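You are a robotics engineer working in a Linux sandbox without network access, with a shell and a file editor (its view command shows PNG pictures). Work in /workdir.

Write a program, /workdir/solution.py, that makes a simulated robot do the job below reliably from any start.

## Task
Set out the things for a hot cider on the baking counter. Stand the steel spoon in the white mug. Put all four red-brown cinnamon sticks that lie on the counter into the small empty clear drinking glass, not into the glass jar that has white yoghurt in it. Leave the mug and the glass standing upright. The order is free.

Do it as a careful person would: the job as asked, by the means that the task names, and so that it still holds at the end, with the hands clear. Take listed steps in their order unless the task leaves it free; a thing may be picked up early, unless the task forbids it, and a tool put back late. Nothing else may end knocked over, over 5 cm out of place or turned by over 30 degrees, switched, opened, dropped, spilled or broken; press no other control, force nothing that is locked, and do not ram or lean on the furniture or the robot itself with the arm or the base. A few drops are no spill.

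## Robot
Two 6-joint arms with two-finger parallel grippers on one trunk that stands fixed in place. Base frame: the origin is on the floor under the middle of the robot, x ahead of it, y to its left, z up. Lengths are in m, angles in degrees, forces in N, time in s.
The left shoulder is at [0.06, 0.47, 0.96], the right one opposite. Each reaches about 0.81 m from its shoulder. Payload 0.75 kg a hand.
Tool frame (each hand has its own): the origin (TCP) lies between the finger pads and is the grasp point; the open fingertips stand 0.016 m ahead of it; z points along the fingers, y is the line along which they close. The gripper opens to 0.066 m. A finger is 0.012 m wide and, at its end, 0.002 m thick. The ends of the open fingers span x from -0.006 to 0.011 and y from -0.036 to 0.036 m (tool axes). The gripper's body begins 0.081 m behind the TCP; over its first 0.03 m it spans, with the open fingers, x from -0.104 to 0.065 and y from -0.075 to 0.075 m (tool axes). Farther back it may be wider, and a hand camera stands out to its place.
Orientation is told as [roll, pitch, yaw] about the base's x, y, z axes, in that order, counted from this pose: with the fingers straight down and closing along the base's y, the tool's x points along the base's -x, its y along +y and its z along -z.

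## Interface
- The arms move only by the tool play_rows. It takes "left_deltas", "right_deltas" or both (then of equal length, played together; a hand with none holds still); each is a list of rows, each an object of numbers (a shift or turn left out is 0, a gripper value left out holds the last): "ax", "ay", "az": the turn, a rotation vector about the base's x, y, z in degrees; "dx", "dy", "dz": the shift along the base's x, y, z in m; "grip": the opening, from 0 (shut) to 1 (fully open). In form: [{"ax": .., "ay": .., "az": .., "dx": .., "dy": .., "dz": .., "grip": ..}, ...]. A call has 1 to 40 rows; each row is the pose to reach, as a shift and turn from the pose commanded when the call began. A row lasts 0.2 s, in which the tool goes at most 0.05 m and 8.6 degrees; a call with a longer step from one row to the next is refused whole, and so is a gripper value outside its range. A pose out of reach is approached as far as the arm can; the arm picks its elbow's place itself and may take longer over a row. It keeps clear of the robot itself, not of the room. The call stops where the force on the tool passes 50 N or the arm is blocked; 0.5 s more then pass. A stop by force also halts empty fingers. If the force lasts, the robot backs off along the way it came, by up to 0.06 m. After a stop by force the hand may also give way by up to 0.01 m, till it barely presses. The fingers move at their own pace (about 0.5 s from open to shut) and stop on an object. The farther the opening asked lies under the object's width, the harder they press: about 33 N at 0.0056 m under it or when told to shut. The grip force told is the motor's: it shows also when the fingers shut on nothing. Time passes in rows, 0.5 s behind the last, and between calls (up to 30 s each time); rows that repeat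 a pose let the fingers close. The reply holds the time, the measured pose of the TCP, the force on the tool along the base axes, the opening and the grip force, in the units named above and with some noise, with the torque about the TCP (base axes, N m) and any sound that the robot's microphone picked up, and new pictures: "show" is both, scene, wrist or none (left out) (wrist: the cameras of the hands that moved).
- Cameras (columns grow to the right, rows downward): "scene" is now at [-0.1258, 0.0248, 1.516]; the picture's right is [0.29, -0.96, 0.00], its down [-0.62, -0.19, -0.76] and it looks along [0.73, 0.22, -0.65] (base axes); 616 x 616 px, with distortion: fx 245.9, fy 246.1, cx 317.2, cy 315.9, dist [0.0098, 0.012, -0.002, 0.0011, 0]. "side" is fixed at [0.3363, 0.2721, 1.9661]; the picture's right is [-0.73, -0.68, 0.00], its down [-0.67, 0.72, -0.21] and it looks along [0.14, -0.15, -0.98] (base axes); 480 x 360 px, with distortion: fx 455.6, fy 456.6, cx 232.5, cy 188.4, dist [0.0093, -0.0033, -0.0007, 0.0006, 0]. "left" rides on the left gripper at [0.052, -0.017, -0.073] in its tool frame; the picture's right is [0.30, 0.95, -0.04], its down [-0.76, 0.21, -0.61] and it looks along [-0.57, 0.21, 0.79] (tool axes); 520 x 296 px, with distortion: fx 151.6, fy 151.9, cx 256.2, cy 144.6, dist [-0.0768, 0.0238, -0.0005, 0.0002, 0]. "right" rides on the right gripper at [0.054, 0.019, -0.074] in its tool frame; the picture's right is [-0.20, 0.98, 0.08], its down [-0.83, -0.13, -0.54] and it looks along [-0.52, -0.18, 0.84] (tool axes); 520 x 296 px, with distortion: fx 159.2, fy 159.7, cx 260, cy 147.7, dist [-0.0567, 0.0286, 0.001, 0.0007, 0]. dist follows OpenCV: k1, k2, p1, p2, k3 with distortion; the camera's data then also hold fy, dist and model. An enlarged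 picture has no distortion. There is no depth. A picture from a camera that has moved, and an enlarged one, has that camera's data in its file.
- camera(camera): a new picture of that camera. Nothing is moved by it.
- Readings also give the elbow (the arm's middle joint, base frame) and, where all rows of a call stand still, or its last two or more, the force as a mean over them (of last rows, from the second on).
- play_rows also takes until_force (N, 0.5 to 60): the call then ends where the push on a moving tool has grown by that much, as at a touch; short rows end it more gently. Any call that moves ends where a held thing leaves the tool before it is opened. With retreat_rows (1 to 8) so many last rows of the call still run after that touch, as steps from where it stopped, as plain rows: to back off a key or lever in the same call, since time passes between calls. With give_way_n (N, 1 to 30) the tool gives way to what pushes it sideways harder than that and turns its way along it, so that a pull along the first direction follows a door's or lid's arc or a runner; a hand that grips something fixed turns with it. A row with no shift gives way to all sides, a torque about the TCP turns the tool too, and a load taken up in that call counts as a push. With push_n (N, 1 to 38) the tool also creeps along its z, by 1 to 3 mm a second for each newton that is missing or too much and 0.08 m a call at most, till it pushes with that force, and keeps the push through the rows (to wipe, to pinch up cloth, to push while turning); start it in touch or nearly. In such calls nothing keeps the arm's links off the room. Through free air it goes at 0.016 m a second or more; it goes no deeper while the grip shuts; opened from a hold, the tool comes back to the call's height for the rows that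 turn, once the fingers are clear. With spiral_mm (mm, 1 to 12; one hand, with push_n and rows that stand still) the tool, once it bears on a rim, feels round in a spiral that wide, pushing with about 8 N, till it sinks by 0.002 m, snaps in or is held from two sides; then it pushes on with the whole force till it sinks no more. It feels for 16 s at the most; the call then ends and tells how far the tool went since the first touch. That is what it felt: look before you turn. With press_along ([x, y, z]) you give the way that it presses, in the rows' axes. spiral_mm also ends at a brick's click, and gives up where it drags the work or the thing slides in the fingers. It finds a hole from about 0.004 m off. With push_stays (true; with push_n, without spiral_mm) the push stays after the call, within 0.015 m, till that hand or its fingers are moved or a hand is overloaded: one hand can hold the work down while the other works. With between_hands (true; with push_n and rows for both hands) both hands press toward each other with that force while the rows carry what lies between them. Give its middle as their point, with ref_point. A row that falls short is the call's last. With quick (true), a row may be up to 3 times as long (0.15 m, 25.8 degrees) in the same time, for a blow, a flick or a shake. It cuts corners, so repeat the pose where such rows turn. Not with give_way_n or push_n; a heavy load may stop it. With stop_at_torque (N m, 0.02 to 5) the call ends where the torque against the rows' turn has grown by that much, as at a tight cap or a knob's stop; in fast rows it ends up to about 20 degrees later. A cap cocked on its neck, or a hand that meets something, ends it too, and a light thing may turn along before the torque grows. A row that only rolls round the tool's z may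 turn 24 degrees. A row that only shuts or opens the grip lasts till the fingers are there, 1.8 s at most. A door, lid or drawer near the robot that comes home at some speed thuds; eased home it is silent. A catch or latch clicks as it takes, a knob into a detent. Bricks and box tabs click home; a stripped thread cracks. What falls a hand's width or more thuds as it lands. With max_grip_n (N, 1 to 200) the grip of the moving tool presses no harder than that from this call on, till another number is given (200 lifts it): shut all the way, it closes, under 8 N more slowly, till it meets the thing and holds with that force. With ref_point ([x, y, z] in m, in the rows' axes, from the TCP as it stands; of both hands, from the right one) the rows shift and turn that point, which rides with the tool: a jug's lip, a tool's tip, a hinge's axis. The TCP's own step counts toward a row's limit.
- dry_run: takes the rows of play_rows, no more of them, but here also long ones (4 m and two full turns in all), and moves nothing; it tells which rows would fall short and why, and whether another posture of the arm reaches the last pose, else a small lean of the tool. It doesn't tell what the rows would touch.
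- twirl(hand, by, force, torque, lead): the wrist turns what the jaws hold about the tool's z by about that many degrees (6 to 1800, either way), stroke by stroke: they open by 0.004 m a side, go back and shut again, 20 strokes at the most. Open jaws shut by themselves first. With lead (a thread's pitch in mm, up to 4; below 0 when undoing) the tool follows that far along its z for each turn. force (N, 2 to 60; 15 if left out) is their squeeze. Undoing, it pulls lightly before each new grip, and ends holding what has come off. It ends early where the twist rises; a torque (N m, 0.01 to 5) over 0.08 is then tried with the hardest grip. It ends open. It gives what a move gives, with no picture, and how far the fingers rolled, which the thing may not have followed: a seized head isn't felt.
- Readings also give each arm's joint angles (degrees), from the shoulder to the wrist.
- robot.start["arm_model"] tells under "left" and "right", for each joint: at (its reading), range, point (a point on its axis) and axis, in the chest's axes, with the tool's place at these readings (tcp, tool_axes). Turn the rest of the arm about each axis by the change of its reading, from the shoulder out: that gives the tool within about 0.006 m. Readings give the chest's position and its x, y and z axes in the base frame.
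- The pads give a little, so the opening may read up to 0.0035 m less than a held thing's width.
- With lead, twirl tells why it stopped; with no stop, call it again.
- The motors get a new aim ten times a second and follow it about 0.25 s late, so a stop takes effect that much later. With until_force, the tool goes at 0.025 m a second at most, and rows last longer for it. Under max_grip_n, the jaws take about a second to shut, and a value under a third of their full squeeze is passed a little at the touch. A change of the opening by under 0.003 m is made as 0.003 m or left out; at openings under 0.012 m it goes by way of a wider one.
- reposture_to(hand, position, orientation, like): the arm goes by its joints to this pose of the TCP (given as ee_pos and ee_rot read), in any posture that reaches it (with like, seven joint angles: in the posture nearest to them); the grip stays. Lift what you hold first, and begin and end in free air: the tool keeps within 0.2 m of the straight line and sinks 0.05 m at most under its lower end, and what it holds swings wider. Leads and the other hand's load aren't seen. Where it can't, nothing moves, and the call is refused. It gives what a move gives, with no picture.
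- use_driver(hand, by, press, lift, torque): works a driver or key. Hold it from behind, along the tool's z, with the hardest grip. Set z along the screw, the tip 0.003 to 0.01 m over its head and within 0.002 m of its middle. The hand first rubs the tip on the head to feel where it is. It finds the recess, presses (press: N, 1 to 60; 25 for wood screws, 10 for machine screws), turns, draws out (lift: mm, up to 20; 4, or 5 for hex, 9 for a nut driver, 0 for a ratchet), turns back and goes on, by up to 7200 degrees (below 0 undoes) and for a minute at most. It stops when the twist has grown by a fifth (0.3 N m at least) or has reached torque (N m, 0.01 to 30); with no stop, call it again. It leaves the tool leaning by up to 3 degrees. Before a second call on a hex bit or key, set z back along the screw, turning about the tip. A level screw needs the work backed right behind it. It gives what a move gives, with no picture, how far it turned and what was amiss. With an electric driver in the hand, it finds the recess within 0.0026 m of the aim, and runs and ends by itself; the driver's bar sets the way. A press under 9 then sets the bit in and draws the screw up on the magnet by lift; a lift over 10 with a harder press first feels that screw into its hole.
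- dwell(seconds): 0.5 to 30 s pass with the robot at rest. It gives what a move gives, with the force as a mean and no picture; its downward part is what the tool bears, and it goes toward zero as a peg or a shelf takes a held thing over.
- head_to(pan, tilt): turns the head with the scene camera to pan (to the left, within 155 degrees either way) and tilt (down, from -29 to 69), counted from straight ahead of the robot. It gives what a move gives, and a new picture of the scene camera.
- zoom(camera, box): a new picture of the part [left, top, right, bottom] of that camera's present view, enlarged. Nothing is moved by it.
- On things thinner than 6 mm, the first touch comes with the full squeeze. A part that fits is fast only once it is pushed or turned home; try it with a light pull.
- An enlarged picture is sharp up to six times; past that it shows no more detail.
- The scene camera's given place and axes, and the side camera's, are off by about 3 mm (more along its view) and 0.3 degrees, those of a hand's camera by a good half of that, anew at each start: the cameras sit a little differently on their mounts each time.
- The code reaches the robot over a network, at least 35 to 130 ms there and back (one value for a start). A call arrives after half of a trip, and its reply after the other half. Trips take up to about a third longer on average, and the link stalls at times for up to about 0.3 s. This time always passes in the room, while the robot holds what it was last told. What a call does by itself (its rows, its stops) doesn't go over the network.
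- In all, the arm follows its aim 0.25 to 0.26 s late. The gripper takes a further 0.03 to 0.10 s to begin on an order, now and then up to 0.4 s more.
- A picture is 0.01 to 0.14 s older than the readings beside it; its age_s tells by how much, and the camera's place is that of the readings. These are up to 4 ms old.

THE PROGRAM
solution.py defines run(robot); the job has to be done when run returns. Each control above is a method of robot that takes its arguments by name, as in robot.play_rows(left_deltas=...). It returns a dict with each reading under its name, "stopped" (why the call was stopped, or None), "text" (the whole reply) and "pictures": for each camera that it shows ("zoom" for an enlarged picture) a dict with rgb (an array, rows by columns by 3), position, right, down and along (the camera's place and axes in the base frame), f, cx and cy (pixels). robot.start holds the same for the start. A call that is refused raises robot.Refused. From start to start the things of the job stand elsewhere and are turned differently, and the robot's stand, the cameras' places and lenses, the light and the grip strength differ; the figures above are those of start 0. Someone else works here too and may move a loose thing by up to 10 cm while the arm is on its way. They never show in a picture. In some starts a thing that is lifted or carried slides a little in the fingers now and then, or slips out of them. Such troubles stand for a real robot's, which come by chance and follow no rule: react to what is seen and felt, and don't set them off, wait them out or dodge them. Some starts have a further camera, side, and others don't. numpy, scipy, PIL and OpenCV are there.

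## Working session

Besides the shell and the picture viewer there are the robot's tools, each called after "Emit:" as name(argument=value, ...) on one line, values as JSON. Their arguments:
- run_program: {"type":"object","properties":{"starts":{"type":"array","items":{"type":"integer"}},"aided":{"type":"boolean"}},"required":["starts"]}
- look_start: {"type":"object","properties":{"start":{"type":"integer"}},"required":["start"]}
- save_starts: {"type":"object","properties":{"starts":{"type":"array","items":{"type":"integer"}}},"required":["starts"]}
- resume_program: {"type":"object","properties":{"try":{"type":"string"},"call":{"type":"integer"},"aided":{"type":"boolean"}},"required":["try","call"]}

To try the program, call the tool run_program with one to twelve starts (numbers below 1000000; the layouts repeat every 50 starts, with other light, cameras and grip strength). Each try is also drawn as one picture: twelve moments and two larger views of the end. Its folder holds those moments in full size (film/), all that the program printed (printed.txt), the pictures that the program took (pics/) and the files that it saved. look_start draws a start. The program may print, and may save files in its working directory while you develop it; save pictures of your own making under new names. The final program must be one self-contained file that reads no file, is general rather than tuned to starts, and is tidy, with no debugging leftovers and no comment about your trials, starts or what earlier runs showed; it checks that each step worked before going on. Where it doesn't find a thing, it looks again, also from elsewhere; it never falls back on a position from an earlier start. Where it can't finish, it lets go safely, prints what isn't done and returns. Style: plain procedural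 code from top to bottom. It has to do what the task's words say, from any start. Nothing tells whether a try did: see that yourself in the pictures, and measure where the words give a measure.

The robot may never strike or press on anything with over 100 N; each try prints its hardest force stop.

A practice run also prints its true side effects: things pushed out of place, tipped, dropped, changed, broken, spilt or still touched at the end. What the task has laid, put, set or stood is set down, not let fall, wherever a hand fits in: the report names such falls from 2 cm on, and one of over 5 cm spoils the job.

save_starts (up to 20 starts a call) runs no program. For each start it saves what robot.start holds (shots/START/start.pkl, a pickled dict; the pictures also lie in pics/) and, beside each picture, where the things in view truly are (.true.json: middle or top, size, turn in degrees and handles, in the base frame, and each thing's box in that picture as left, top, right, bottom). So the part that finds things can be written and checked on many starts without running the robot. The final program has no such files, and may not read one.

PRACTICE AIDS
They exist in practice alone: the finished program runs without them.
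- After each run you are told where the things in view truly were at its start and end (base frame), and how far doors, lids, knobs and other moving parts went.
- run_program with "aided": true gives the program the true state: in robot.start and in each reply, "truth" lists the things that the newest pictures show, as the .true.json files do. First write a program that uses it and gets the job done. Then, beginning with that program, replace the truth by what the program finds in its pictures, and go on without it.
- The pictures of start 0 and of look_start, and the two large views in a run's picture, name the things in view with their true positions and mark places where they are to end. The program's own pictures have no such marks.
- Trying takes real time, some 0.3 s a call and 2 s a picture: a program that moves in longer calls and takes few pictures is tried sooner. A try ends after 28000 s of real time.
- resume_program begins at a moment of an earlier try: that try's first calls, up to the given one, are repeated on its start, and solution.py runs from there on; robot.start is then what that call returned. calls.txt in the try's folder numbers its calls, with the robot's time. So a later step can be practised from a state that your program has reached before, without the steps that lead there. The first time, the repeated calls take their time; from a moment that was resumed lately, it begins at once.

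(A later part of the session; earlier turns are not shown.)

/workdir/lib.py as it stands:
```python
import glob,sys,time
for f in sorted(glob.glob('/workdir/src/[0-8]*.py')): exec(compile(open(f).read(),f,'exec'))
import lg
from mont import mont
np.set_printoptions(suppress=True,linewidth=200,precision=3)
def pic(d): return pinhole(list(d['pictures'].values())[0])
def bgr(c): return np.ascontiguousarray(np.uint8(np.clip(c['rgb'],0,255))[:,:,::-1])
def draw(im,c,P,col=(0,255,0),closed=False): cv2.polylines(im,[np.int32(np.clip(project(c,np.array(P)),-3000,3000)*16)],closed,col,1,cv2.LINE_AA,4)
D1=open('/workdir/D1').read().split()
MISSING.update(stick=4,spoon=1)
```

```bash
cd /workdir && python3 t38.py 19.23 19.70 19.64 19.61 19.72 19.75 19.77 19.79; cat ev.py; python3 ev.py 19.23 19.70 19.64 19.61 19.72 19.75 19.77 19.79; tail -qn1 runs/019*/trace.txt; df -h /workdir | tail -1
```

```text
19.23  cam[-0.1  1.4 -1.6] len 69/69[0.069, 0.011, 0.01] t38/50[1 -2 3 t0] t38/50[4 -1 -0 t4] t38/50[2 -2 1 t1] t45/50[2 -1 -0 t3] p25/65[-1 14 6 t0]
19.70  cam[ 0.7 -0.8 -0.6] len 68/69[0.069, 0.011, 0.01] t38/60[-1 -0 5 t0] t38/60[1 0 2 t1] t38/60[4 1 2 t-0] t38/60[1 2 3 t-0] p5/74[-19 2 1 t-1]
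19.64  cam[-0.1  0.9 -1.4] len 66/67[0.067, 0.011, 0.01] t45/50[1 -1 -0 t1] t45/50[0 0 2 t-0] t45/50[3 0 -11 t1] t45/50[1 -0 -4 t-0] p15/70[18 -1 -3 t0]
19.61  cam[ 2.3  1.4 -2.6] len 67/68[0.068, 0.011, 0.01] t45/34[2 1 2 t1] t45/34[1 -1 -3 t0] t45/34[2 1 -3 t0] t45/34[-0 -1 -3 t0] p15/70[19 -9 -2 t0]
19.72  cam[ 0.5 -0.7  1.2] len 68/69[0.069, 0.011, 0.01] t45/34[-1 -2 -0 t-0] t45/34[-1 -1 0 t-0] t45/34[2 -2 -3 t1] t45/34[1 -1 3 t1] p15/74[4 -13 -3 t-0]
19.75  cam[-1.3  0.7  0.6] len 68/68[0.068, 0.011, 0.01] t45/45[1 -0 -1 t0] t45/45[2 -2 -1 t0] t38/54[1 0 -3 t0] t38/54[2 -0 -1 t-0] p15/70[-18 -3 0 t0]
19.77  cam[ 1.4  0.8 -2.1] len 71/72[0.072, 0.011, 0.01] t45/34[1 -1 -0 t-0] t45/34[2 -1 0 t1] t45/34[-0 -0 -3 t0] t45/34[0 1 -1 t-0] p15/70[22 1 0 t0]
19.79  cam[ 1.3  2.4 -6. ] len 74/75[0.075, 0.012, 0.011] t45/50[-1 -1 5 t1] t45/54[-0 0 4 t1] t45/54[-1 -0 5 t1] t45/54[-0 -0 1 t1] p15/70[9 17 1 t0]
from lib import *; import re
# ev.py runs: true moves of glass and mug, and end state
for r in sys.argv[1:]:
    L=lg.load(r); last={}; o=[]
    for i,d in enumerate(L):
        if not d['pictures']: continue
        for t in d.get('truth',[]):
            if t['name'] in('glass','mug') and abs(t['centre'][1])<0.5:
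                c=np.array(t['centre']); n=t['name']
                if n in last and length(c-last[n][0])>0.002: o.append('%s %d-%d %s %s'%(n,last[n][1],i,d['tag'][:4],np.int32(np.round((c-last[n][0])*1000))))
                last[n]=c,i
    print(r,re.sub(' +',' ','; '.join(o)))
19.23 mug 156-165 lay/ [ 4 -2 0]
19.70 
19.64 glass 172-177 put/ [0 3 0]
19.61 
19.72 
19.75 mug 210-215 surv [ 3 -1 0]
19.77 
19.79 
253 RSS 276
247 RSS 270
218 RSS 267
208 RSS 263
233 RSS 274
221 RSS 259
218 RSS 268
233 RSS 263
/dev/vda        252G  3.7G   78G   5% //workdir/t38.py:22: DeprecationWarning: Conversion of an array with ndim > 0 to a scalar is deprecated, and will error in future. Ensure you extract a single element from your array before performing this operation. (Deprecated NumPy 1.25.)
  if n==1: o=' cam%s len %.0f/%.0f'%(np.round(ERRORS[h][PARTS=='camera']*1e3,1),load['length']/sc*1e3,max(t['size'])*1e3)+str(t['size'])+o
```

View /workdir/runs/019_start64/film.png

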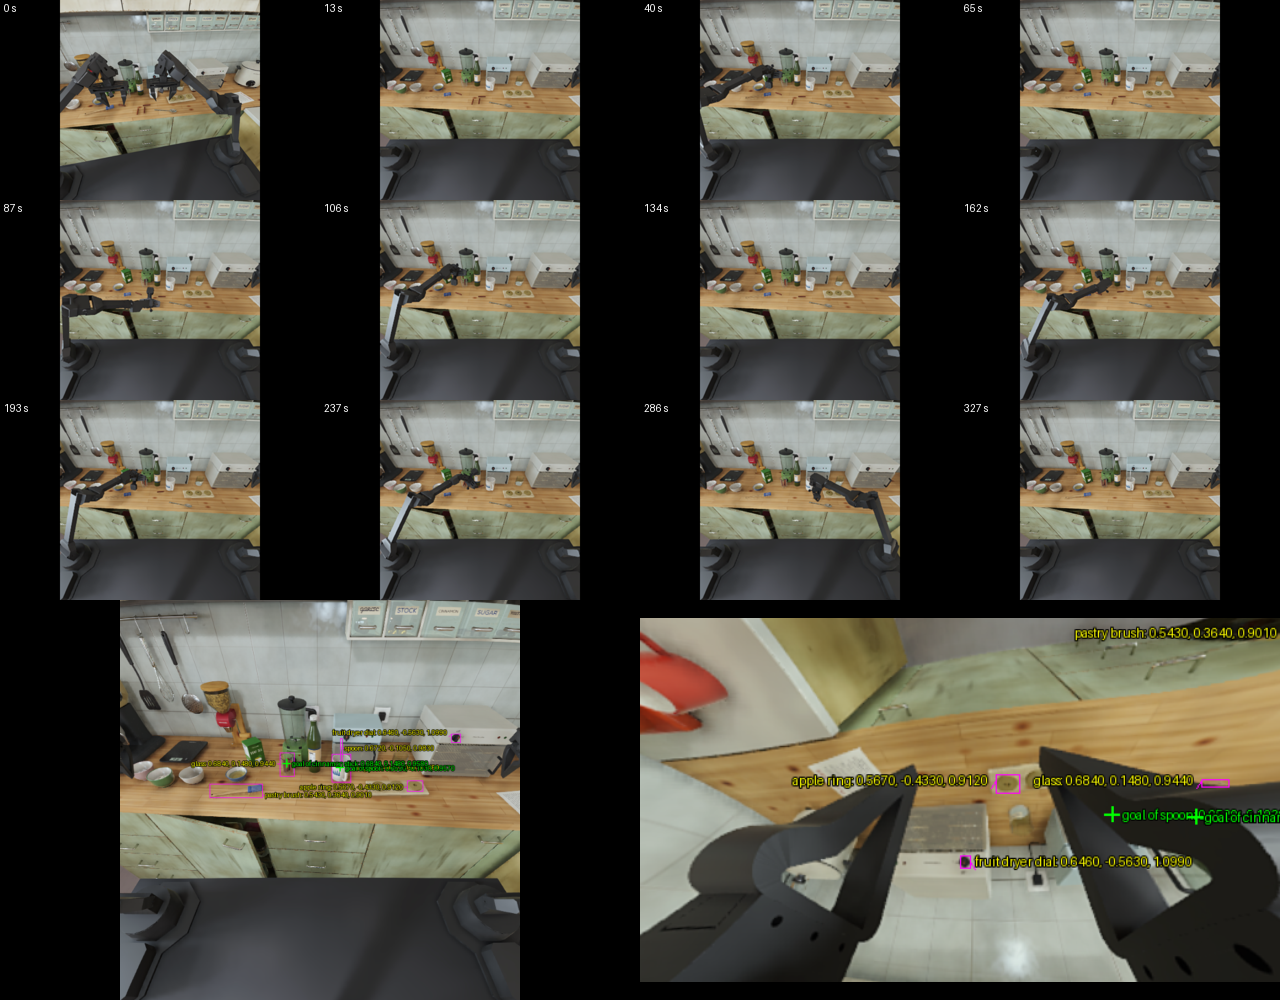

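Emit:
run_program(starts=[101,102,103,105,107,108,110,113,115,117,118,119], aided=true)

```text
start 101: the program ran to its end; ended at 400 s after 271 calls; force stops 0; side effects: none; picture: runs/020_start101/film.png
truly, at the start (base frame, m): spoon middle [0.372, -0.096, 0.913], turned 88.0 degrees; mug middle [0.518, 0.188, 0.959], turned 29.0 degrees; cinnamon stick middle [0.407, 0.118, 0.915], turned -121.0 degrees; glass middle [0.542, 0.048, 0.958], turned 18.0 degrees; cinnamon stick middle [0.325, 0.204, 0.915], turned 8.0 degrees; cinnamon stick middle [0.35, 0.297, 0.915], turned -23.0 degrees; cinnamon stick middle [0.368, 0.061, 0.915], turned -46.0 degrees; fruit dryer dial middle [0.617, -0.429, 1.112], turned to 0.0 degrees (shut 0.0, open 90.0); apple ring middle [0.504, -0.317, 0.926], turned 74.0 degrees; fruit dryer door middle [0.63, -0.524, 0.998], turned to 0.0 degrees (shut 0.0, open 110.0); pastry brush middle [0.321, 0.476, 0.915], turned -73.0 degrees; apple ring middle [0.523, -0.248, 0.926], turned 74.0 degrees; apple board middle [0.523, -0.248, 0.916], turned -106.0 degrees; blender dial middle [0.594, 0.267, 0.949], turned to 0.0 degrees (shut 0.0, open 70.0); yoghurt maker dial middle [0.619, 0.013, 1.082], turned to 0.0 degrees (shut 0.0, open 90.0); blender lid middle [0.688, 0.271, 1.198], turned -84.0 degrees
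truly, at the end (base frame, m): spoon middle [0.483, 0.182, 0.989], turned -7.0 degrees; mug middle [0.518, 0.188, 0.959], turned 27.0 degrees; cinnamon stick middle [0.547, 0.041, 0.956], turned 139.0 degrees; glass middle [0.542, 0.048, 0.958], turned 18.0 degrees; cinnamon stick middle [0.532, 0.057, 0.956], turned -46.0 degrees; cinnamon stick middle [0.556, 0.053, 0.956], turned 177.0 degrees; cinnamon stick middle [0.534, 0.044, 0.956], turned -5.0 degrees; pastry brush middle [0.321, 0.476, 0.915], turned -73.0 degrees; oil dish middle [0.447, 0.507, 0.929], turned 142.0 degrees; fruit dryer dial middle [0.617, -0.429, 1.112], turned to 0.0 degrees (shut 0.0, open 90.0); flour bowl middle [0.403, 0.667, 0.935], turned 74.0 degrees; apple ring middle [0.504, -0.317, 0.926], turned 74.0 degrees; linseed bag middle [0.59, 0.401, 0.989], turned -66.0 degrees; fruit dryer door middle [0.63, -0.524, 0.998], turned to 0.0 degrees (shut 0.0, open 110.0)
truly, parts that move: fruit dryer dial turns from 0 (shut) to 90 (open) degrees: 0 at the start, 0 to 0 on the way, 0 at the end; fruit dryer door turns from 0 (shut) to 110 (open) degrees: 0 at the start, 0 to 0 on the way, 0 at the end; blender dial turns from 0 (shut) to 70 (open) degrees: 0 at the start, 0 to 0 on the way, 0 at the end; yoghurt maker dial turns from 0 (shut) to 90 (open) degrees: 0 at the start, 0 to 0 on the way, 0 at the end; top pan drawer slides from 0 (shut) to 418 (open) mm: 0 at the start, 0 to 0 on the way, 0 at the end; yoghurt maker door turns from 0 (shut) to 110 (open) degrees: 0 at the start, 0 to 0 on the way, 0 at the end; blender whisk turns from 0 (shut) to 360 (open) degrees: -0 at the start, -0 to -0 on the way, -0 at the end

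start 102: the program ran to its end; ended at 377 s after 235 calls; force stops 0; side effects: none; picture: runs/020_start102/film.png
truly, at the start (base frame, m): spoon middle [0.332, -0.218, 0.907], turned -112.0 degrees; mug middle [0.475, -0.057, 0.953], turned 95.0 degrees; cinnamon stick middle [0.355, 0.147, 0.908], turned -116.0 degrees; glass middle [0.509, 0.11, 0.947], turned -55.0 degrees; cinnamon stick middle [0.431, 0.254, 0.908], turned -107.0 degrees; cinnamon stick middle [0.302, 0.205, 0.908], turned -54.0 degrees; cinnamon stick middle [0.395, 0.056, 0.908], turned -29.0 degrees; fruit dryer dial middle [0.573, -0.489, 1.106], turned to 0.0 degrees (shut 0.0, open 90.0); apple ring middle [0.415, -0.331, 0.92], turned 80.0 degrees; fruit dryer door middle [0.579, -0.584, 0.992], turned to 0.0 degrees (shut 0.0, open 110.0); apple ring middle [0.429, -0.254, 0.92], turned 80.0 degrees; apple board middle [0.429, -0.254, 0.91], turned -100.0 degrees; pastry brush middle [0.334, 0.428, 0.909], turned -82.0 degrees; oil dish middle [0.491, 0.376, 0.922], turned 59.0 degrees; blender dial middle [0.598, 0.207, 0.943], turned to 0.0 degrees (shut 0.0, open 70.0); blender lid middle [0.692, 0.205, 1.192], turned -88.0 degrees
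truly, at the end (base frame, m): spoon middle [0.454, -0.095, 0.987], turned 34.0 degrees; mug middle [0.471, -0.058, 0.953], turned 96.0 degrees; cinnamon stick middle [0.523, 0.113, 0.949], turned 43.0 degrees; glass middle [0.509, 0.111, 0.947], turned -53.0 degrees; cinnamon stick middle [0.502, 0.093, 0.949], turned 175.0 degrees; cinnamon stick middle [0.507, 0.106, 0.945], turned 140.0 degrees; cinnamon stick middle [0.515, 0.128, 0.948], turned 150.0 degrees; pastry brush middle [0.334, 0.428, 0.909], turned -82.0 degrees; fruit dryer dial middle [0.573, -0.489, 1.106], turned to 0.0 degrees (shut 0.0, open 90.0); apple ring middle [0.415, -0.331, 0.92], turned 80.0 degrees; oil dish middle [0.491, 0.376, 0.922], turned 59.0 degrees; flour bowl middle [0.5, 0.59, 0.929], turned 106.0 degrees; apple ring middle [0.429, -0.254, 0.92], turned 80.0 degrees; apple board middle [0.429, -0.254, 0.91], turned -100.0 degrees; fruit dryer door middle [0.579, -0.584, 0.992], turned to 0.0 degrees (shut 0.0, open 110.0); pale ale bottle middle [0.599, 0.37, 1.018], turned 130.0 degrees
truly, parts that move: fruit dryer dial turns from 0 (shut) to 90 (open) degrees: 0 at the start, 0 to 0 on the way, 0 at the end; fruit dryer door turns from 0 (shut) to 110 (open) degrees: 0 at the start, 0 to 0 on the way, 0 at the end; blender dial turns from 0 (shut) to 70 (open) degrees: 0 at the start, 0 to 0 on the way, 0 at the end; yoghurt maker dial turns from 0 (shut) to 90 (open) degrees: 0 at the start, 0 to 0 on the way, 0 at the end; top pan drawer slides from 0 (shut) to 418 (open) mm: 0 at the start, 0 to 0 on the way, 0 at the end; yoghurt maker door turns from 0 (shut) to 110 (open) degrees: 0 at the start, 0 to 0 on the way, 0 at the end; blender whisk turns from 0 (shut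) to 360 (open) degrees: -0 at the start, -0 to -0 on the way, -0 at the end; grain mill crank turns from 0 (shut) to 360 (open) degrees: 0 at the start, 0 to 0 on the way, 0 at the end

start 103: the program ran to its end; ended at 316 s after 215 calls; force stops 0; side effects: none; picture: runs/020_start103/film.png
truly, at the start (base frame, m): spoon middle [0.35, -0.155, 0.903], turned -86.0 degrees; mug middle [0.547, 0.065, 0.948], turned 92.0 degrees; cinnamon stick middle [0.415, 0.065, 0.904], turned 29.0 degrees; glass middle [0.569, 0.246, 0.943], turned 30.0 degrees; cinnamon stick middle [0.39, 0.183, 0.904], turned -166.0 degrees; cinnamon stick middle [0.336, 0.082, 0.904], turned -61.0 degrees; cinnamon stick middle [0.4, -0.048, 0.904], turned 102.0 degrees; fruit dryer dial middle [0.587, -0.493, 1.102], turned to 0.0 degrees (shut 0.0, open 90.0); apple ring middle [0.423, -0.318, 0.915], turned 41.0 degrees; fruit dryer door middle [0.591, -0.588, 0.988], turned to 0.0 degrees (shut 0.0, open 110.0); apple ring middle [0.484, -0.265, 0.915], turned 41.0 degrees; apple board middle [0.484, -0.265, 0.905], turned -139.0 degrees; yoghurt maker dial middle [0.628, -0.053, 1.072], turned to 0.0 degrees (shut 0.0, open 90.0); apple ring middle [0.545, -0.211, 0.915], turned 41.0 degrees; blender dial middle [0.627, 0.202, 0.939], turned to 0.0 degrees (shut 0.0, open 70.0)
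truly, at the end (base frame, m): spoon middle [0.539, 0.027, 0.978], turned 74.0 degrees; mug middle [0.547, 0.065, 0.948], turned 92.0 degrees; cinnamon stick middle [0.57, 0.244, 0.94], turned -176.0 degrees; glass middle [0.568, 0.25, 0.943], turned 30.0 degrees; cinnamon stick middle [0.568, 0.264, 0.943], turned 92.0 degrees; cinnamon stick middle [0.58, 0.257, 0.943], turned -120.0 degrees; cinnamon stick middle [0.556, 0.256, 0.943], turned -180.0 degrees; pastry brush middle [0.364, 0.508, 0.905], turned -82.0 degrees; fruit dryer dial middle [0.587, -0.493, 1.102], turned to 0.0 degrees (shut 0.0, open 90.0); apple ring middle [0.423, -0.318, 0.915], turned 41.0 degrees; oil dish middle [0.521, 0.386, 0.916], turned 129.0 degrees; flour bowl middle [0.536, 0.556, 0.925], turned 78.0 degrees; fruit dryer door middle [0.591, -0.588, 0.988], turned to 0.0 degrees (shut 0.0, open 110.0); apple ring middle [0.484, -0.265, 0.915], turned 41.0 degrees; rice bowl middle [0.465, 0.707, 0.93], turned 149.0 degrees; apple board middle [0.484, -0.265, 0.905], turned -139.0 degrees
truly, parts that move: fruit dryer dial turns from 0 (shut) to 90 (open) degrees: 0 at the start, 0 to 0 on the way, 0 at the end; fruit dryer door turns from 0 (shut) to 110 (open) degrees: 0 at the start, 0 to 0 on the way, 0 at the end; yoghurt maker dial turns from 0 (shut) to 90 (open) degrees: 0 at the start, 0 to 0 on the way, 0 at the end; blender dial turns from 0 (shut) to 70 (open) degrees: 0 at the start, 0 to 0 on the way, 0 at the end; top pan drawer slides from 0 (shut) to 418 (open) mm: 0 at the start, 0 to 0 on the way, 0 at the end; blender whisk turns from 0 (shut) to 360 (open) degrees: -0 at the start, -0 to -0 on the way, -0 at the end; yoghurt maker door turns from 0 (shut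) to 110 (open) degrees: 0 at the start, 0 to 0 on the way, 0 at the end; grain mill crank turns from 0 (shut) to 360 (open) degrees: 0 at the start, 0 to 0 on the way, 0 at the end

start 105: the program ran to its end; ended at 304 s after 208 calls; force stops 0; side effects: none; picture: runs/020_start105/film.png
truly, at the start (base frame, m): spoon middle [0.377, -0.091, 0.914], turned 93.0 degrees; mug middle [0.554, -0.029, 0.962], turned 91.0 degrees; cinnamon stick middle [0.43, 0.103, 0.914], turned -169.0 degrees; glass middle [0.549, 0.146, 0.956], turned -81.0 degrees; cinnamon stick middle [0.354, 0.133, 0.914], turned -13.0 degrees; cinnamon stick middle [0.4, 0.186, 0.914], turned 13.0 degrees; cinnamon stick middle [0.38, 0.052, 0.914], turned -165.0 degrees; fruit dryer dial middle [0.609, -0.45, 1.112], turned to 0.0 degrees (shut 0.0, open 90.0); apple ring middle [0.5, -0.321, 0.925], turned 96.0 degrees; fruit dryer door middle [0.616, -0.546, 0.998], turned to 0.0 degrees (shut 0.0, open 110.0); apple ring middle [0.492, -0.246, 0.925], turned 96.0 degrees; apple board middle [0.492, -0.246, 0.915], turned -84.0 degrees; apple ring middle [0.485, -0.171, 0.925], turned 96.0 degrees; yoghurt maker dial middle [0.64, -0.009, 1.082], turned to 0.0 degrees (shut 0.0, open 90.0); recipe sheet middle [0.47, -0.795, 0.91], its own corners [[0.521, -0.677, 0.91], [0.376, -0.708, 0.91], [0.419, -0.913, 0.91], [0.564, -0.883, 0.91]], 100% lying open
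truly, at the end (base frame, m): spoon middle [0.57, -0.033, 0.997], turned -133.0 degrees; mug middle [0.554, -0.029, 0.962], turned 91.0 degrees; cinnamon stick middle [0.565, 0.153, 0.953], turned -168.0 degrees; glass middle [0.549, 0.146, 0.956], turned -81.0 degrees; cinnamon stick middle [0.541, 0.155, 0.953], turned 7.0 degrees; cinnamon stick middle [0.562, 0.139, 0.953], turned 179.0 degrees; cinnamon stick middle [0.55, 0.135, 0.953], turned -7.0 degrees; pastry brush middle [0.372, 0.466, 0.915], turned -83.0 degrees; fruit dryer dial middle [0.609, -0.45, 1.112], turned to 0.0 degrees (shut 0.0, open 90.0); oil dish middle [0.5, 0.405, 0.926], turned 131.0 degrees; apple ring middle [0.5, -0.321, 0.925], turned 96.0 degrees; flour bowl middle [0.506, 0.605, 0.935], turned 117.0 degrees; fruit dryer door middle [0.616, -0.546, 0.998], turned to 0.0 degrees (shut 0.0, open 110.0); apple ring middle [0.492, -0.246, 0.925], turned 96.0 degrees
truly, parts that move: fruit dryer dial turns from 0 (shut) to 90 (open) degrees: 0 at the start, 0 to 0 on the way, 0 at the end; fruit dryer door turns from 0 (shut) to 110 (open) degrees: 0 at the start, 0 to 0 on the way, 0 at the end; yoghurt maker dial turns from 0 (shut) to 90 (open) degrees: 0 at the start, 0 to 0 on the way, 0 at the end; blender dial turns from 0 (shut) to 70 (open) degrees: 0 at the start, 0 to 0 on the way, 0 at the end; top pan drawer slides from 0 (shut) to 418 (open) mm: 0 at the start, 0 to 0 on the way, 0 at the end; yoghurt maker door turns from 0 (shut) to 110 (open) degrees: 0 at the start, 0 to 0 on the way, 0 at the end; blender whisk turns from 0 (shut) to 360 (open) degrees: -0 at the start, -0 to -0 on the way, -0 at the end

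start 107: the program ran to its end; ended at 344 s after 231 calls; force stops 0; side effects: none; picture: runs/020_start107/film.png
truly, at the start (base frame, m): spoon middle [0.303, -0.072, 0.897], turned 82.0 degrees; mug middle [0.497, -0.025, 0.944], turned 116.0 degrees; cinnamon stick middle [0.387, 0.01, 0.898], turned 21.0 degrees; glass middle [0.522, 0.132, 0.94], turned 4.0 degrees; cinnamon stick middle [0.4, 0.099, 0.898], turned 168.0 degrees; cinnamon stick middle [0.316, 0.195, 0.898], turned -72.0 degrees; cinnamon stick middle [0.405, -0.072, 0.898], turned 80.0 degrees; fruit dryer dial middle [0.562, -0.493, 1.096], turned to 0.0 degrees (shut 0.0, open 90.0); apple ring middle [0.381, -0.348, 0.91], turned 52.0 degrees; apple ring middle [0.426, -0.29, 0.91], turned 52.0 degrees; fruit dryer door middle [0.567, -0.589, 0.981], turned to 0.0 degrees (shut 0.0, open 110.0); apple board middle [0.426, -0.29, 0.899], turned -128.0 degrees; pastry brush middle [0.34, 0.423, 0.898], turned -104.0 degrees; blender dial middle [0.594, 0.202, 0.933], turned to 0.0 degrees (shut 0.0, open 70.0); blender lid middle [0.688, 0.199, 1.181], turned -89.0 degrees; apple ring middle [0.47, -0.232, 0.91], turned 52.0 degrees
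truly, at the end (base frame, m): spoon middle [0.528, -0.036, 0.979], turned -153.0 degrees; mug middle [0.498, -0.025, 0.944], turned 116.0 degrees; cinnamon stick middle [0.524, 0.113, 0.939], turned 47.0 degrees; glass middle [0.522, 0.132, 0.94], turned 4.0 degrees; cinnamon stick middle [0.521, 0.13, 0.935], turned -162.0 degrees; cinnamon stick middle [0.533, 0.142, 0.939], turned -38.0 degrees; cinnamon stick middle [0.505, 0.137, 0.939], turned -162.0 degrees; fruit dryer dial middle [0.562, -0.493, 1.096], turned to 0.0 degrees (shut 0.0, open 90.0); pastry brush middle [0.34, 0.423, 0.898], turned -104.0 degrees; apple ring middle [0.381, -0.348, 0.91], turned 52.0 degrees; oil dish middle [0.503, 0.469, 0.911], turned 33.0 degrees; apple ring middle [0.426, -0.29, 0.91], turned 52.0 degrees; apple board middle [0.426, -0.29, 0.899], turned -128.0 degrees; fruit dryer door middle [0.567, -0.589, 0.981], turned to 0.0 degrees (shut 0.0, open 110.0); flour bowl middle [0.499, 0.607, 0.918], turned 65.0 degrees; apple ring middle [0.47, -0.232, 0.91], turned 52.0 degrees
truly, parts that move: fruit dryer dial turns from 0 (shut) to 90 (open) degrees: 0 at the start, 0 to 0 on the way, 0 at the end; fruit dryer door turns from 0 (shut) to 110 (open) degrees: 0 at the start, 0 to 0 on the way, 0 at the end; blender dial turns from 0 (shut) to 70 (open) degrees: 0 at the start, 0 to 0 on the way, 0 at the end; yoghurt maker dial turns from 0 (shut) to 90 (open) degrees: 0 at the start, 0 to 0 on the way, 0 at the end; top pan drawer slides from 0 (shut) to 418 (open) mm: 0 at the start, 0 to 0 on the way, 0 at the end; yoghurt maker door turns from 0 (shut) to 110 (open) degrees: 0 at the start, 0 to 0 on the way, 0 at the end; blender whisk turns from 0 (shut) to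 360 (open) degrees: -0 at the start, -0 to -0 on the way, -0 at the end

start 108: the program ran to its end; ended at 364 s after 252 calls; force stops 0; side effects: none; picture: runs/020_start108/film.png
truly, at the start (base frame, m): spoon middle [0.385, -0.148, 0.91], turned 92.0 degrees; mug middle [0.597, 0.005, 0.957], turned -60.0 degrees; cinnamon stick middle [0.408, 0.105, 0.912], turned -80.0 degrees; glass middle [0.485, 0.199, 0.951], turned 154.0 degrees; cinnamon stick middle [0.39, 0.303, 0.912], turned 99.0 degrees; cinnamon stick middle [0.363, 0.154, 0.912], turned 109.0 degrees; cinnamon stick middle [0.463, 0.005, 0.912], turned 128.0 degrees; apple ring middle [0.528, -0.366, 0.922], turned 96.0 degrees; fruit dryer dial middle [0.656, -0.468, 1.109], turned to 0.0 degrees (shut 0.0, open 90.0); apple ring middle [0.52, -0.289, 0.922], turned 96.0 degrees; apple board middle [0.52, -0.289, 0.912], turned -84.0 degrees; soap pump middle [0.602, 0.33, 1.053], slid to -0.0 (shut 0.0, open 0.013); pastry brush middle [0.348, 0.482, 0.912], turned -78.0 degrees; oil dish middle [0.506, 0.401, 0.925], turned 69.0 degrees; apple ring middle [0.513, -0.212, 0.922], turned 96.0 degrees; fruit dryer door middle [0.669, -0.563, 0.995], turned to 0.0 degrees (shut 0.0, open 110.0)
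truly, at the end (base frame, m): spoon middle [0.579, 0.007, 0.985], turned 60.0 degrees; mug middle [0.597, 0.004, 0.957], turned -60.0 degrees; cinnamon stick middle [0.496, 0.207, 0.952], turned 100.0 degrees; glass middle [0.485, 0.202, 0.951], turned 156.0 degrees; cinnamon stick middle [0.48, 0.184, 0.952], turned -152.0 degrees; cinnamon stick middle [0.489, 0.192, 0.952], turned -67.0 degrees; cinnamon stick middle [0.48, 0.209, 0.951], turned 52.0 degrees; pastry brush middle [0.348, 0.482, 0.912], turned -78.0 degrees; flour bowl middle [0.43, 0.588, 0.932], turned 62.0 degrees; oil dish middle [0.506, 0.401, 0.925], turned 69.0 degrees; soap pump middle [0.602, 0.33, 1.053], slid to -0.0 (shut 0.0, open 0.013); fruit dryer dial middle [0.656, -0.468, 1.109], turned to 0.0 degrees (shut 0.0, open 90.0); apple ring middle [0.528, -0.366, 0.922], turned 96.0 degrees; apple ring middle [0.52, -0.289, 0.922], turned 96.0 degrees; apple board middle [0.52, -0.289, 0.912], turned -84.0 degrees
truly, parts that move: fruit dryer dial turns from 0 (shut) to 90 (open) degrees: 0 at the start, 0 to 0 on the way, 0 at the end; soap pump slides from 0 (shut) to 13 (open) mm: -0 at the start, -0 to -0 on the way, -0 at the end; fruit dryer door turns from 0 (shut) to 110 (open) degrees: 0 at the start, 0 to 0 on the way, 0 at the end; blender dial turns from 0 (shut) to 70 (open) degrees: 0 at the start, 0 to 0 on the way, 0 at the end; top pan drawer slides from 0 (shut) to 418 (open) mm: 63.9 at the start, 63.9 to 63.9 on the way, 63.9 at the end; blender whisk turns from 0 (shut) to 360 (open) degrees: -0 at the start, -0 to -0 on the way, -0 at the end; yoghurt maker dial turns from 0 (shut) to 90 (open) degrees: 0 at the start, 0 to 0 on the way, 0 at the end; yoghurt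 maker door turns from 0 (shut) to 110 (open) degrees: 0 at the start, 0 to 0 on the way, 0 at the end

start 110: the program ran to its end; ended at 393 s after 279 calls; force stops 0; side effects: none; picture: runs/020_start110/film.png
truly, at the start (base frame, m): spoon middle [0.412, -0.315, 0.902], turned 78.0 degrees; mug middle [0.605, -0.249, 0.945], turned 103.0 degrees; cinnamon stick middle [0.424, -0.122, 0.903], turned 96.0 degrees; glass middle [0.643, -0.098, 0.941], turned 106.0 degrees; cinnamon stick middle [0.488, -0.013, 0.903], turned -75.0 degrees; cinnamon stick middle [0.495, 0.074, 0.903], turned 162.0 degrees; cinnamon stick middle [0.498, -0.284, 0.903], turned 3.0 degrees; apple ring middle [0.499, -0.389, 0.913], turned 108.0 degrees; flour bowl middle [0.625, 0.448, 0.924], turned 64.0 degrees; yoghurt maker dial middle [0.702, -0.256, 1.071], turned to 0.0 degrees (shut 0.0, open 90.0); peaches tin middle [0.424, -0.535, 0.953], turned 173.0 degrees; rice bowl middle [0.631, 0.573, 0.929], turned 78.0 degrees; pastry brush middle [0.554, 0.269, 0.903], turned -106.0 degrees; apple ring middle [0.521, -0.455, 0.913], turned 108.0 degrees; apple board middle [0.521, -0.455, 0.904], turned -72.0 degrees
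truly, at the end (base frame, m): spoon middle [0.629, -0.265, 0.974], turned -168.0 degrees; mug middle [0.605, -0.249, 0.945], turned 102.0 degrees; cinnamon stick middle [0.654, -0.089, 0.944], turned 112.0 degrees; glass middle [0.657, -0.102, 0.941], turned 119.0 degrees; cinnamon stick middle [0.655, -0.103, 0.939], turned -152.0 degrees; cinnamon stick middle [0.668, -0.115, 0.944], turned 112.0 degrees; cinnamon stick middle [0.658, -0.12, 0.944], turned 45.0 degrees; peaches tin middle [0.424, -0.535, 0.953], turned 173.0 degrees; apple ring middle [0.499, -0.389, 0.913], turned 108.0 degrees; apple ring middle [0.521, -0.455, 0.913], turned 108.0 degrees; apple board middle [0.521, -0.455, 0.904], turned -72.0 degrees; apple ring middle [0.543, -0.521, 0.913], turned 108.0 degrees; fruit dryer dial middle [0.604, -0.688, 1.101], turned to 0.0 degrees (shut 0.0, open 90.0)
truly, parts that move: yoghurt maker dial turns from 0 (shut) to 90 (open) degrees: 0 at the start, 0 to 0 on the way, 0 at the end; fruit dryer dial turns from 0 (shut) to 90 (open) degrees: 0 at the start, 0 to 0 on the way, 0 at the end; blender dial turns from 0 (shut) to 70 (open) degrees: 0 at the start, 0 to 0 on the way, 0 at the end; top pan drawer slides from 0 (shut) to 418 (open) mm: 0 at the start, 0 to 0 on the way, 0 at the end; blender whisk turns from 0 (shut) to 360 (open) degrees: -0 at the start, -0 to -0 on the way, -0 at the end; yoghurt maker door turns from 0 (shut) to 110 (open) degrees: 0 at the start, 0 to 0 on the way, 0 at the end

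start 113: the program ran to its end; ended at 348 s after 251 calls; force stops 0; side effects: none; picture: runs/020_start113/film.png
truly, at the start (base frame, m): spoon middle [0.371, -0.165, 0.894], turned 95.0 degrees; mug middle [0.514, -0.098, 0.942], turned 155.0 degrees; cinnamon stick middle [0.337, -0.023, 0.895], turned -129.0 degrees; glass middle [0.563, 0.009, 0.933], turned -4.0 degrees; cinnamon stick middle [0.429, 0.186, 0.895], turned 19.0 degrees; cinnamon stick middle [0.381, 0.117, 0.895], turned 171.0 degrees; cinnamon stick middle [0.444, 0.025, 0.895], turned -58.0 degrees; fruit dryer dial middle [0.563, -0.522, 1.093], turned to 0.0 degrees (shut 0.0, open 90.0); apple ring middle [0.403, -0.407, 0.907], turned 52.0 degrees; apple ring middle [0.453, -0.344, 0.907], turned 52.0 degrees; apple board middle [0.453, -0.344, 0.897], turned -128.0 degrees; fruit dryer door middle [0.563, -0.618, 0.979], turned to 0.0 degrees (shut 0.0, open 110.0); apple ring middle [0.502, -0.281, 0.907], turned 52.0 degrees; yoghurt maker dial middle [0.624, -0.084, 1.063], turned to 0.0 degrees (shut 0.0, open 90.0); top dryer tray middle [0.689, -0.617, 1.017], slid to 0.0 (shut 0.0, open 0.16); starter jar middle [0.653, -0.353, 0.93], turned -140.0 degrees
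truly, at the end (base frame, m): spoon middle [0.549, -0.107, 0.973], turned 165.0 degrees; mug middle [0.514, -0.098, 0.942], turned 155.0 degrees; cinnamon stick middle [0.566, 0.027, 0.934], turned 4.0 degrees; glass middle [0.57, 0.014, 0.933], turned 0.0 degrees; cinnamon stick middle [0.569, 0.014, 0.929], turned -7.0 degrees; cinnamon stick middle [0.583, 0.001, 0.934], turned 31.0 degrees; cinnamon stick middle [0.565, 0.001, 0.933], turned -167.0 degrees; fruit dryer dial middle [0.563, -0.522, 1.093], turned to 0.0 degrees (shut 0.0, open 90.0); apple ring middle [0.403, -0.407, 0.907], turned 52.0 degrees; pastry brush middle [0.418, 0.46, 0.896], turned -83.0 degrees; apple ring middle [0.453, -0.344, 0.907], turned 52.0 degrees; apple board middle [0.453, -0.344, 0.897], turned -128.0 degrees; fruit dryer door middle [0.563, -0.618, 0.979], turned to 0.0 degrees (shut 0.0, open 110.0); oil dish middle [0.543, 0.45, 0.909], turned 51.0 degrees; apple ring middle [0.502, -0.281, 0.907], turned 52.0 degrees; flour bowl middle [0.525, 0.627, 0.916], turned 78.0 degrees
truly, parts that move: fruit dryer dial turns from 0 (shut) to 90 (open) degrees: 0 at the start, 0 to 0 on the way, 0 at the end; fruit dryer door turns from 0 (shut) to 110 (open) degrees: 0 at the start, 0 to 0 on the way, 0 at the end; yoghurt maker dial turns from 0 (shut) to 90 (open) degrees: 0 at the start, 0 to 0 on the way, 0 at the end; top dryer tray slides from 0 (shut) to 160 (open) mm: 0 at the start, 0 to 0 on the way, 0 at the end; blender dial turns from 0 (shut) to 70 (open) degrees: 0 at the start, 0 to 0 on the way, 0 at the end; top pan drawer slides from 0 (shut) to 418 (open) mm: 0 at the start, 0 to 0 on the way, 0 at the end; blender whisk turns from 0 (shut) to 360 (open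) degrees: -0 at the start, -0 to -0 on the way, -0 at the end; yoghurt maker door turns from 0 (shut) to 110 (open) degrees: 0 at the start, 0 to 0 on the way, 0 at the end

start 115: the program ran to its end; ended at 311 s after 205 calls; force stops 0; side effects: none; picture: runs/020_start115/film.png
truly, at the start (base frame, m): spoon middle [0.302, -0.186, 0.903], turned 77.0 degrees; mug middle [0.531, -0.062, 0.95], turned 53.0 degrees; cinnamon stick middle [0.365, 0.011, 0.904], turned 147.0 degrees; glass middle [0.451, 0.119, 0.944], turned 28.0 degrees; cinnamon stick middle [0.435, 0.248, 0.904], turned 22.0 degrees; cinnamon stick middle [0.335, 0.256, 0.904], turned 117.0 degrees; cinnamon stick middle [0.378, -0.113, 0.904], turned -66.0 degrees; fruit dryer dial middle [0.526, -0.537, 1.102], turned to 0.0 degrees (shut 0.0, open 90.0); apple ring middle [0.369, -0.388, 0.914], turned 81.0 degrees; apple ring middle [0.381, -0.31, 0.914], turned 81.0 degrees; apple board middle [0.381, -0.31, 0.904], turned -99.0 degrees; fruit dryer door middle [0.525, -0.632, 0.987], turned to 0.0 degrees (shut 0.0, open 110.0); apple ring middle [0.393, -0.232, 0.914], turned 81.0 degrees; starter jar middle [0.609, -0.368, 0.939], turned -125.0 degrees; top dryer tray middle [0.651, -0.632, 1.026], slid to 0.0 (shut 0.0, open 0.16); yoghurt maker dial middle [0.591, -0.099, 1.072], turned to 0.0 degrees (shut 0.0, open 90.0)
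truly, at the end (base frame, m): spoon middle [0.539, -0.079, 0.98], turned 178.0 degrees; mug middle [0.532, -0.062, 0.95], turned 53.0 degrees; cinnamon stick middle [0.462, 0.112, 0.941], turned 7.0 degrees; glass middle [0.451, 0.119, 0.944], turned 28.0 degrees; cinnamon stick middle [0.453, 0.133, 0.941], turned -175.0 degrees; cinnamon stick middle [0.451, 0.115, 0.941], turned 173.0 degrees; cinnamon stick middle [0.464, 0.123, 0.941], turned -175.0 degrees; fruit dryer dial middle [0.526, -0.537, 1.102], turned to 0.0 degrees (shut 0.0, open 90.0); pastry brush middle [0.36, 0.449, 0.905], turned -108.0 degrees; apple ring middle [0.369, -0.388, 0.914], turned 81.0 degrees; apple ring middle [0.381, -0.31, 0.914], turned 81.0 degrees; oil dish middle [0.46, 0.401, 0.916], turned 130.0 degrees; apple board middle [0.381, -0.31, 0.904], turned -99.0 degrees; fruit dryer door middle [0.525, -0.632, 0.987], turned to 0.0 degrees (shut 0.0, open 110.0); flour bowl middle [0.497, 0.617, 0.924], turned 73.0 degrees; apple ring middle [0.393, -0.232, 0.914], turned 81.0 degrees
truly, parts that move: fruit dryer dial turns from 0 (shut) to 90 (open) degrees: 0 at the start, 0 to 0 on the way, 0 at the end; fruit dryer door turns from 0 (shut) to 110 (open) degrees: 0 at the start, 0 to 0 on the way, 0 at the end; top dryer tray slides from 0 (shut) to 160 (open) mm: 0 at the start, 0 to 0 on the way, 0 at the end; yoghurt maker dial turns from 0 (shut) to 90 (open) degrees: 0 at the start, 0 to 0 on the way, 0 at the end; blender dial turns from 0 (shut) to 70 (open) degrees: 0 at the start, 0 to 0 on the way, 0 at the end; yoghurt maker door turns from 0 (shut) to 110 (open) degrees: 0 at the start, 0 to 0 on the way, 0 at the end; top pan drawer slides from 0 (shut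) to 418 (open) mm: 0 at the start, 0 to 0 on the way, 0 at the end; blender whisk turns from 0 (shut) to 360 (open) degrees: -0 at the start, -0 to -0 on the way, -0 at the end

start 117: the program ran to its end; ended at 351 s after 241 calls; force stops 0; side effects: none; picture: runs/020_start117/film.png
truly, at the start (base frame, m): spoon middle [0.399, -0.181, 0.91], turned -97.0 degrees; mug middle [0.622, -0.084, 0.954], turned 67.0 degrees; cinnamon stick middle [0.439, -0.02, 0.911], turned 70.0 degrees; glass middle [0.559, 0.093, 0.954], turned 118.0 degrees; cinnamon stick middle [0.429, 0.109, 0.911], turned -137.0 degrees; cinnamon stick middle [0.393, 0.125, 0.911], turned 62.0 degrees; cinnamon stick middle [0.506, -0.04, 0.911], turned 57.0 degrees; apple ring middle [0.505, -0.2, 0.922], turned 96.0 degrees; apple ring middle [0.513, -0.271, 0.922], turned 96.0 degrees; apple board middle [0.513, -0.271, 0.912], turned -84.0 degrees; pale ale bottle middle [0.61, 0.278, 1.021], turned -145.0 degrees; apple ring middle [0.52, -0.343, 0.922], turned 96.0 degrees; yoghurt maker dial middle [0.674, -0.083, 1.079], turned to 0.0 degrees (shut 0.0, open 90.0); pastry brush middle [0.426, 0.426, 0.912], turned -74.0 degrees
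truly, at the end (base frame, m): spoon middle [0.626, -0.081, 0.988], turned -124.0 degrees; mug middle [0.623, -0.084, 0.954], turned 67.0 degrees; cinnamon stick middle [0.56, 0.108, 0.949], turned 45.0 degrees; glass middle [0.559, 0.093, 0.954], turned 118.0 degrees; cinnamon stick middle [0.552, 0.091, 0.948], turned -154.0 degrees; cinnamon stick middle [0.57, 0.082, 0.949], turned 132.0 degrees; cinnamon stick middle [0.573, 0.103, 0.949], turned -48.0 degrees; pastry brush middle [0.426, 0.426, 0.912], turned -74.0 degrees; flour bowl middle [0.528, 0.575, 0.931], turned 92.0 degrees; fruit dryer dial middle [0.658, -0.525, 1.109], turned to 0.0 degrees (shut 0.0, open 90.0); apple ring middle [0.52, -0.343, 0.922], turned 96.0 degrees; oil dish middle [0.559, 0.383, 0.925], turned 74.0 degrees; apple ring middle [0.513, -0.271, 0.922], turned 96.0 degrees
truly, parts that move: yoghurt maker dial turns from 0 (shut) to 90 (open) degrees: 0 at the start, 0 to 0 on the way, 0 at the end; fruit dryer dial turns from 0 (shut) to 90 (open) degrees: 0 at the start, 0 to 0 on the way, 0 at the end; blender dial turns from 0 (shut) to 70 (open) degrees: 0 at the start, 0 to 0 on the way, 0 at the end; top pan drawer slides from 0 (shut) to 418 (open) mm: 0 at the start, 0 to 0 on the way, 0 at the end; blender whisk turns from 0 (shut) to 360 (open) degrees: -0 at the start, -0 to -0 on the way, -0 at the end; yoghurt maker door turns from 0 (shut) to 110 (open) degrees: 0 at the start, 0 to 0 on the way, 0 at the end

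start 118: the program ran to its end; ended at 417 s after 287 calls; force stops 0; side effects: none; picture: runs/020_start118/film.png
truly, at the start (base frame, m): spoon middle [0.392, -0.181, 0.895], turned -92.0 degrees; mug middle [0.581, -0.058, 0.941], turned -71.0 degrees; cinnamon stick middle [0.361, 0.058, 0.897], turned -61.0 degrees; glass middle [0.574, 0.156, 0.935], turned -55.0 degrees; cinnamon stick middle [0.483, 0.177, 0.897], turned 124.0 degrees; cinnamon stick middle [0.4, 0.282, 0.897], turned 40.0 degrees; cinnamon stick middle [0.406, -0.03, 0.897], turned 57.0 degrees; tomatoes tin middle [0.556, -0.401, 0.946], turned -149.0 degrees; fruit dryer dial middle [0.647, -0.485, 1.094], turned to 0.0 degrees (shut 0.0, open 90.0); apple ring middle [0.484, -0.284, 0.908], turned 88.0 degrees; apple ring middle [0.486, -0.212, 0.908], turned 88.0 degrees; apple board middle [0.486, -0.212, 0.898], turned -92.0 degrees; lemonade bottle middle [0.614, -0.269, 0.996], turned -30.0 degrees; fruit dryer door middle [0.659, -0.58, 0.98], turned to 0.0 degrees (shut 0.0, open 110.0); apple ring middle [0.489, -0.141, 0.908], turned 88.0 degrees; yoghurt maker dial middle [0.653, -0.043, 1.064], turned to 0.0 degrees (shut 0.0, open 90.0)
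truly, at the end (base frame, m): spoon middle [0.573, -0.016, 0.973], turned -91.0 degrees; mug middle [0.581, -0.058, 0.941], turned -71.0 degrees; cinnamon stick middle [0.54, 0.143, 0.937], turned 156.0 degrees; glass middle [0.53, 0.156, 0.935], turned -40.0 degrees; cinnamon stick middle [0.529, 0.156, 0.932], turned -156.0 degrees; cinnamon stick middle [0.528, 0.171, 0.937], turned 156.0 degrees; cinnamon stick middle [0.526, 0.14, 0.937], turned 2.0 degrees; pastry brush middle [0.356, 0.509, 0.897], turned -74.0 degrees; flour bowl middle [0.428, 0.575, 0.917], turned 85.0 degrees; fruit dryer dial middle [0.647, -0.485, 1.094], turned to 0.0 degrees (shut 0.0, open 90.0); oil dish middle [0.508, 0.448, 0.908], turned 122.0 degrees; tomatoes tin middle [0.556, -0.401, 0.946], turned -149.0 degrees; apple ring middle [0.484, -0.284, 0.908], turned 88.0 degrees; rice bowl middle [0.479, 0.718, 0.922], turned 82.0 degrees
truly, parts that move: fruit dryer dial turns from 0 (shut) to 90 (open) degrees: 0 at the start, 0 to 0 on the way, 0 at the end; fruit dryer door turns from 0 (shut) to 110 (open) degrees: 0 at the start, 0 to 0 on the way, 0 at the end; yoghurt maker dial turns from 0 (shut) to 90 (open) degrees: 0 at the start, 0 to 0 on the way, 0 at the end; blender dial turns from 0 (shut) to 70 (open) degrees: 0 at the start, 0 to 0 on the way, 0 at the end; blender whisk turns from 0 (shut) to 360 (open) degrees: -0 at the start, -0 to -0 on the way, -0 at the end; top pan drawer slides from 0 (shut) to 418 (open) mm: 0 at the start, 0 to 0 on the way, 0 at the end; yoghurt maker door turns from 0 (shut) to 110 (open) degrees: 0 at the start, 0 to 0 on the way, 0 at the end

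start 119: the program ran to its end; ended at 410 s after 267 calls; force stops 0; side effects: none; picture: runs/020_start119/film.png
truly, at the start (base frame, m): spoon middle [0.313, -0.214, 0.905], turned -104.0 degrees; mug middle [0.486, -0.111, 0.953], turned -88.0 degrees; cinnamon stick middle [0.359, 0.069, 0.906], turned -129.0 degrees; glass middle [0.531, 0.083, 0.95], turned -86.0 degrees; cinnamon stick middle [0.47, 0.142, 0.906], turned -155.0 degrees; cinnamon stick middle [0.335, 0.265, 0.906], turned -173.0 degrees; cinnamon stick middle [0.436, 0.011, 0.906], turned -83.0 degrees; fruit dryer dial middle [0.522, -0.562, 1.104], turned to 0.0 degrees (shut 0.0, open 90.0); apple ring middle [0.39, -0.446, 0.918], turned 63.0 degrees; apple ring middle [0.424, -0.378, 0.918], turned 63.0 degrees; apple board middle [0.424, -0.378, 0.908], turned -117.0 degrees; apple ring middle [0.459, -0.31, 0.918], turned 63.0 degrees; fruit dryer door middle [0.517, -0.657, 0.99], turned to 0.0 degrees (shut 0.0, open 110.0); oil dish middle [0.495, 0.302, 0.918], turned 119.0 degrees; pastry brush middle [0.386, 0.428, 0.906], turned -102.0 degrees; starter jar middle [0.592, -0.369, 0.941], turned -81.0 degrees
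truly, at the end (base frame, m): spoon middle [0.508, -0.1, 0.991], turned 168.0 degrees; mug middle [0.486, -0.111, 0.953], turned -88.0 degrees; cinnamon stick middle [0.544, 0.085, 0.944], turned -13.0 degrees; glass middle [0.531, 0.083, 0.95], turned -86.0 degrees; cinnamon stick middle [0.54, 0.075, 0.944], turned -10.0 degrees; cinnamon stick middle [0.53, 0.072, 0.944], turned -11.0 degrees; cinnamon stick middle [0.53, 0.083, 0.944], turned 169.0 degrees; fruit dryer dial middle [0.522, -0.562, 1.104], turned to 0.0 degrees (shut 0.0, open 90.0); apple ring middle [0.39, -0.446, 0.918], turned 63.0 degrees; pastry brush middle [0.386, 0.428, 0.906], turned -102.0 degrees; apple ring middle [0.424, -0.378, 0.918], turned 63.0 degrees; apple board middle [0.424, -0.378, 0.908], turned -117.0 degrees; apple ring middle [0.459, -0.31, 0.918], turned 63.0 degrees; fruit dryer door middle [0.517, -0.657, 0.99], turned to 0.0 degrees (shut 0.0, open 110.0); oil dish middle [0.495, 0.302, 0.918], turned 119.0 degrees; rice bowl middle [0.505, 0.683, 0.932], turned 72.0 degrees
truly, parts that move: fruit dryer dial turns from 0 (shut) to 90 (open) degrees: 0 at the start, 0 to 0 on the way, 0 at the end; fruit dryer door turns from 0 (shut) to 110 (open) degrees: 0 at the start, 0 to 0 on the way, 0 at the end; top dryer tray slides from 0 (shut) to 160 (open) mm: 0 at the start, 0 to 0 on the way, 0 at the end; blender dial turns from 0 (shut) to 70 (open) degrees: 0 at the start, 0 to 0 on the way, 0 at the end; yoghurt maker dial turns from 0 (shut) to 90 (open) degrees: 0 at the start, 0 to 0 on the way, 0 at the end; top pan drawer slides from 0 (shut) to 418 (open) mm: 0 at the start, 0 to 0 on the way, 0 at the end; yoghurt maker door turns from 0 (shut) to 110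 (open) degrees: 0 at the start, 0 to 0 on the way, 0 at the end; blender whisk turns from 0 (shut) to 360 (open) degrees: -0 at the start, -0 to -0 on the way, -0 at the end
```

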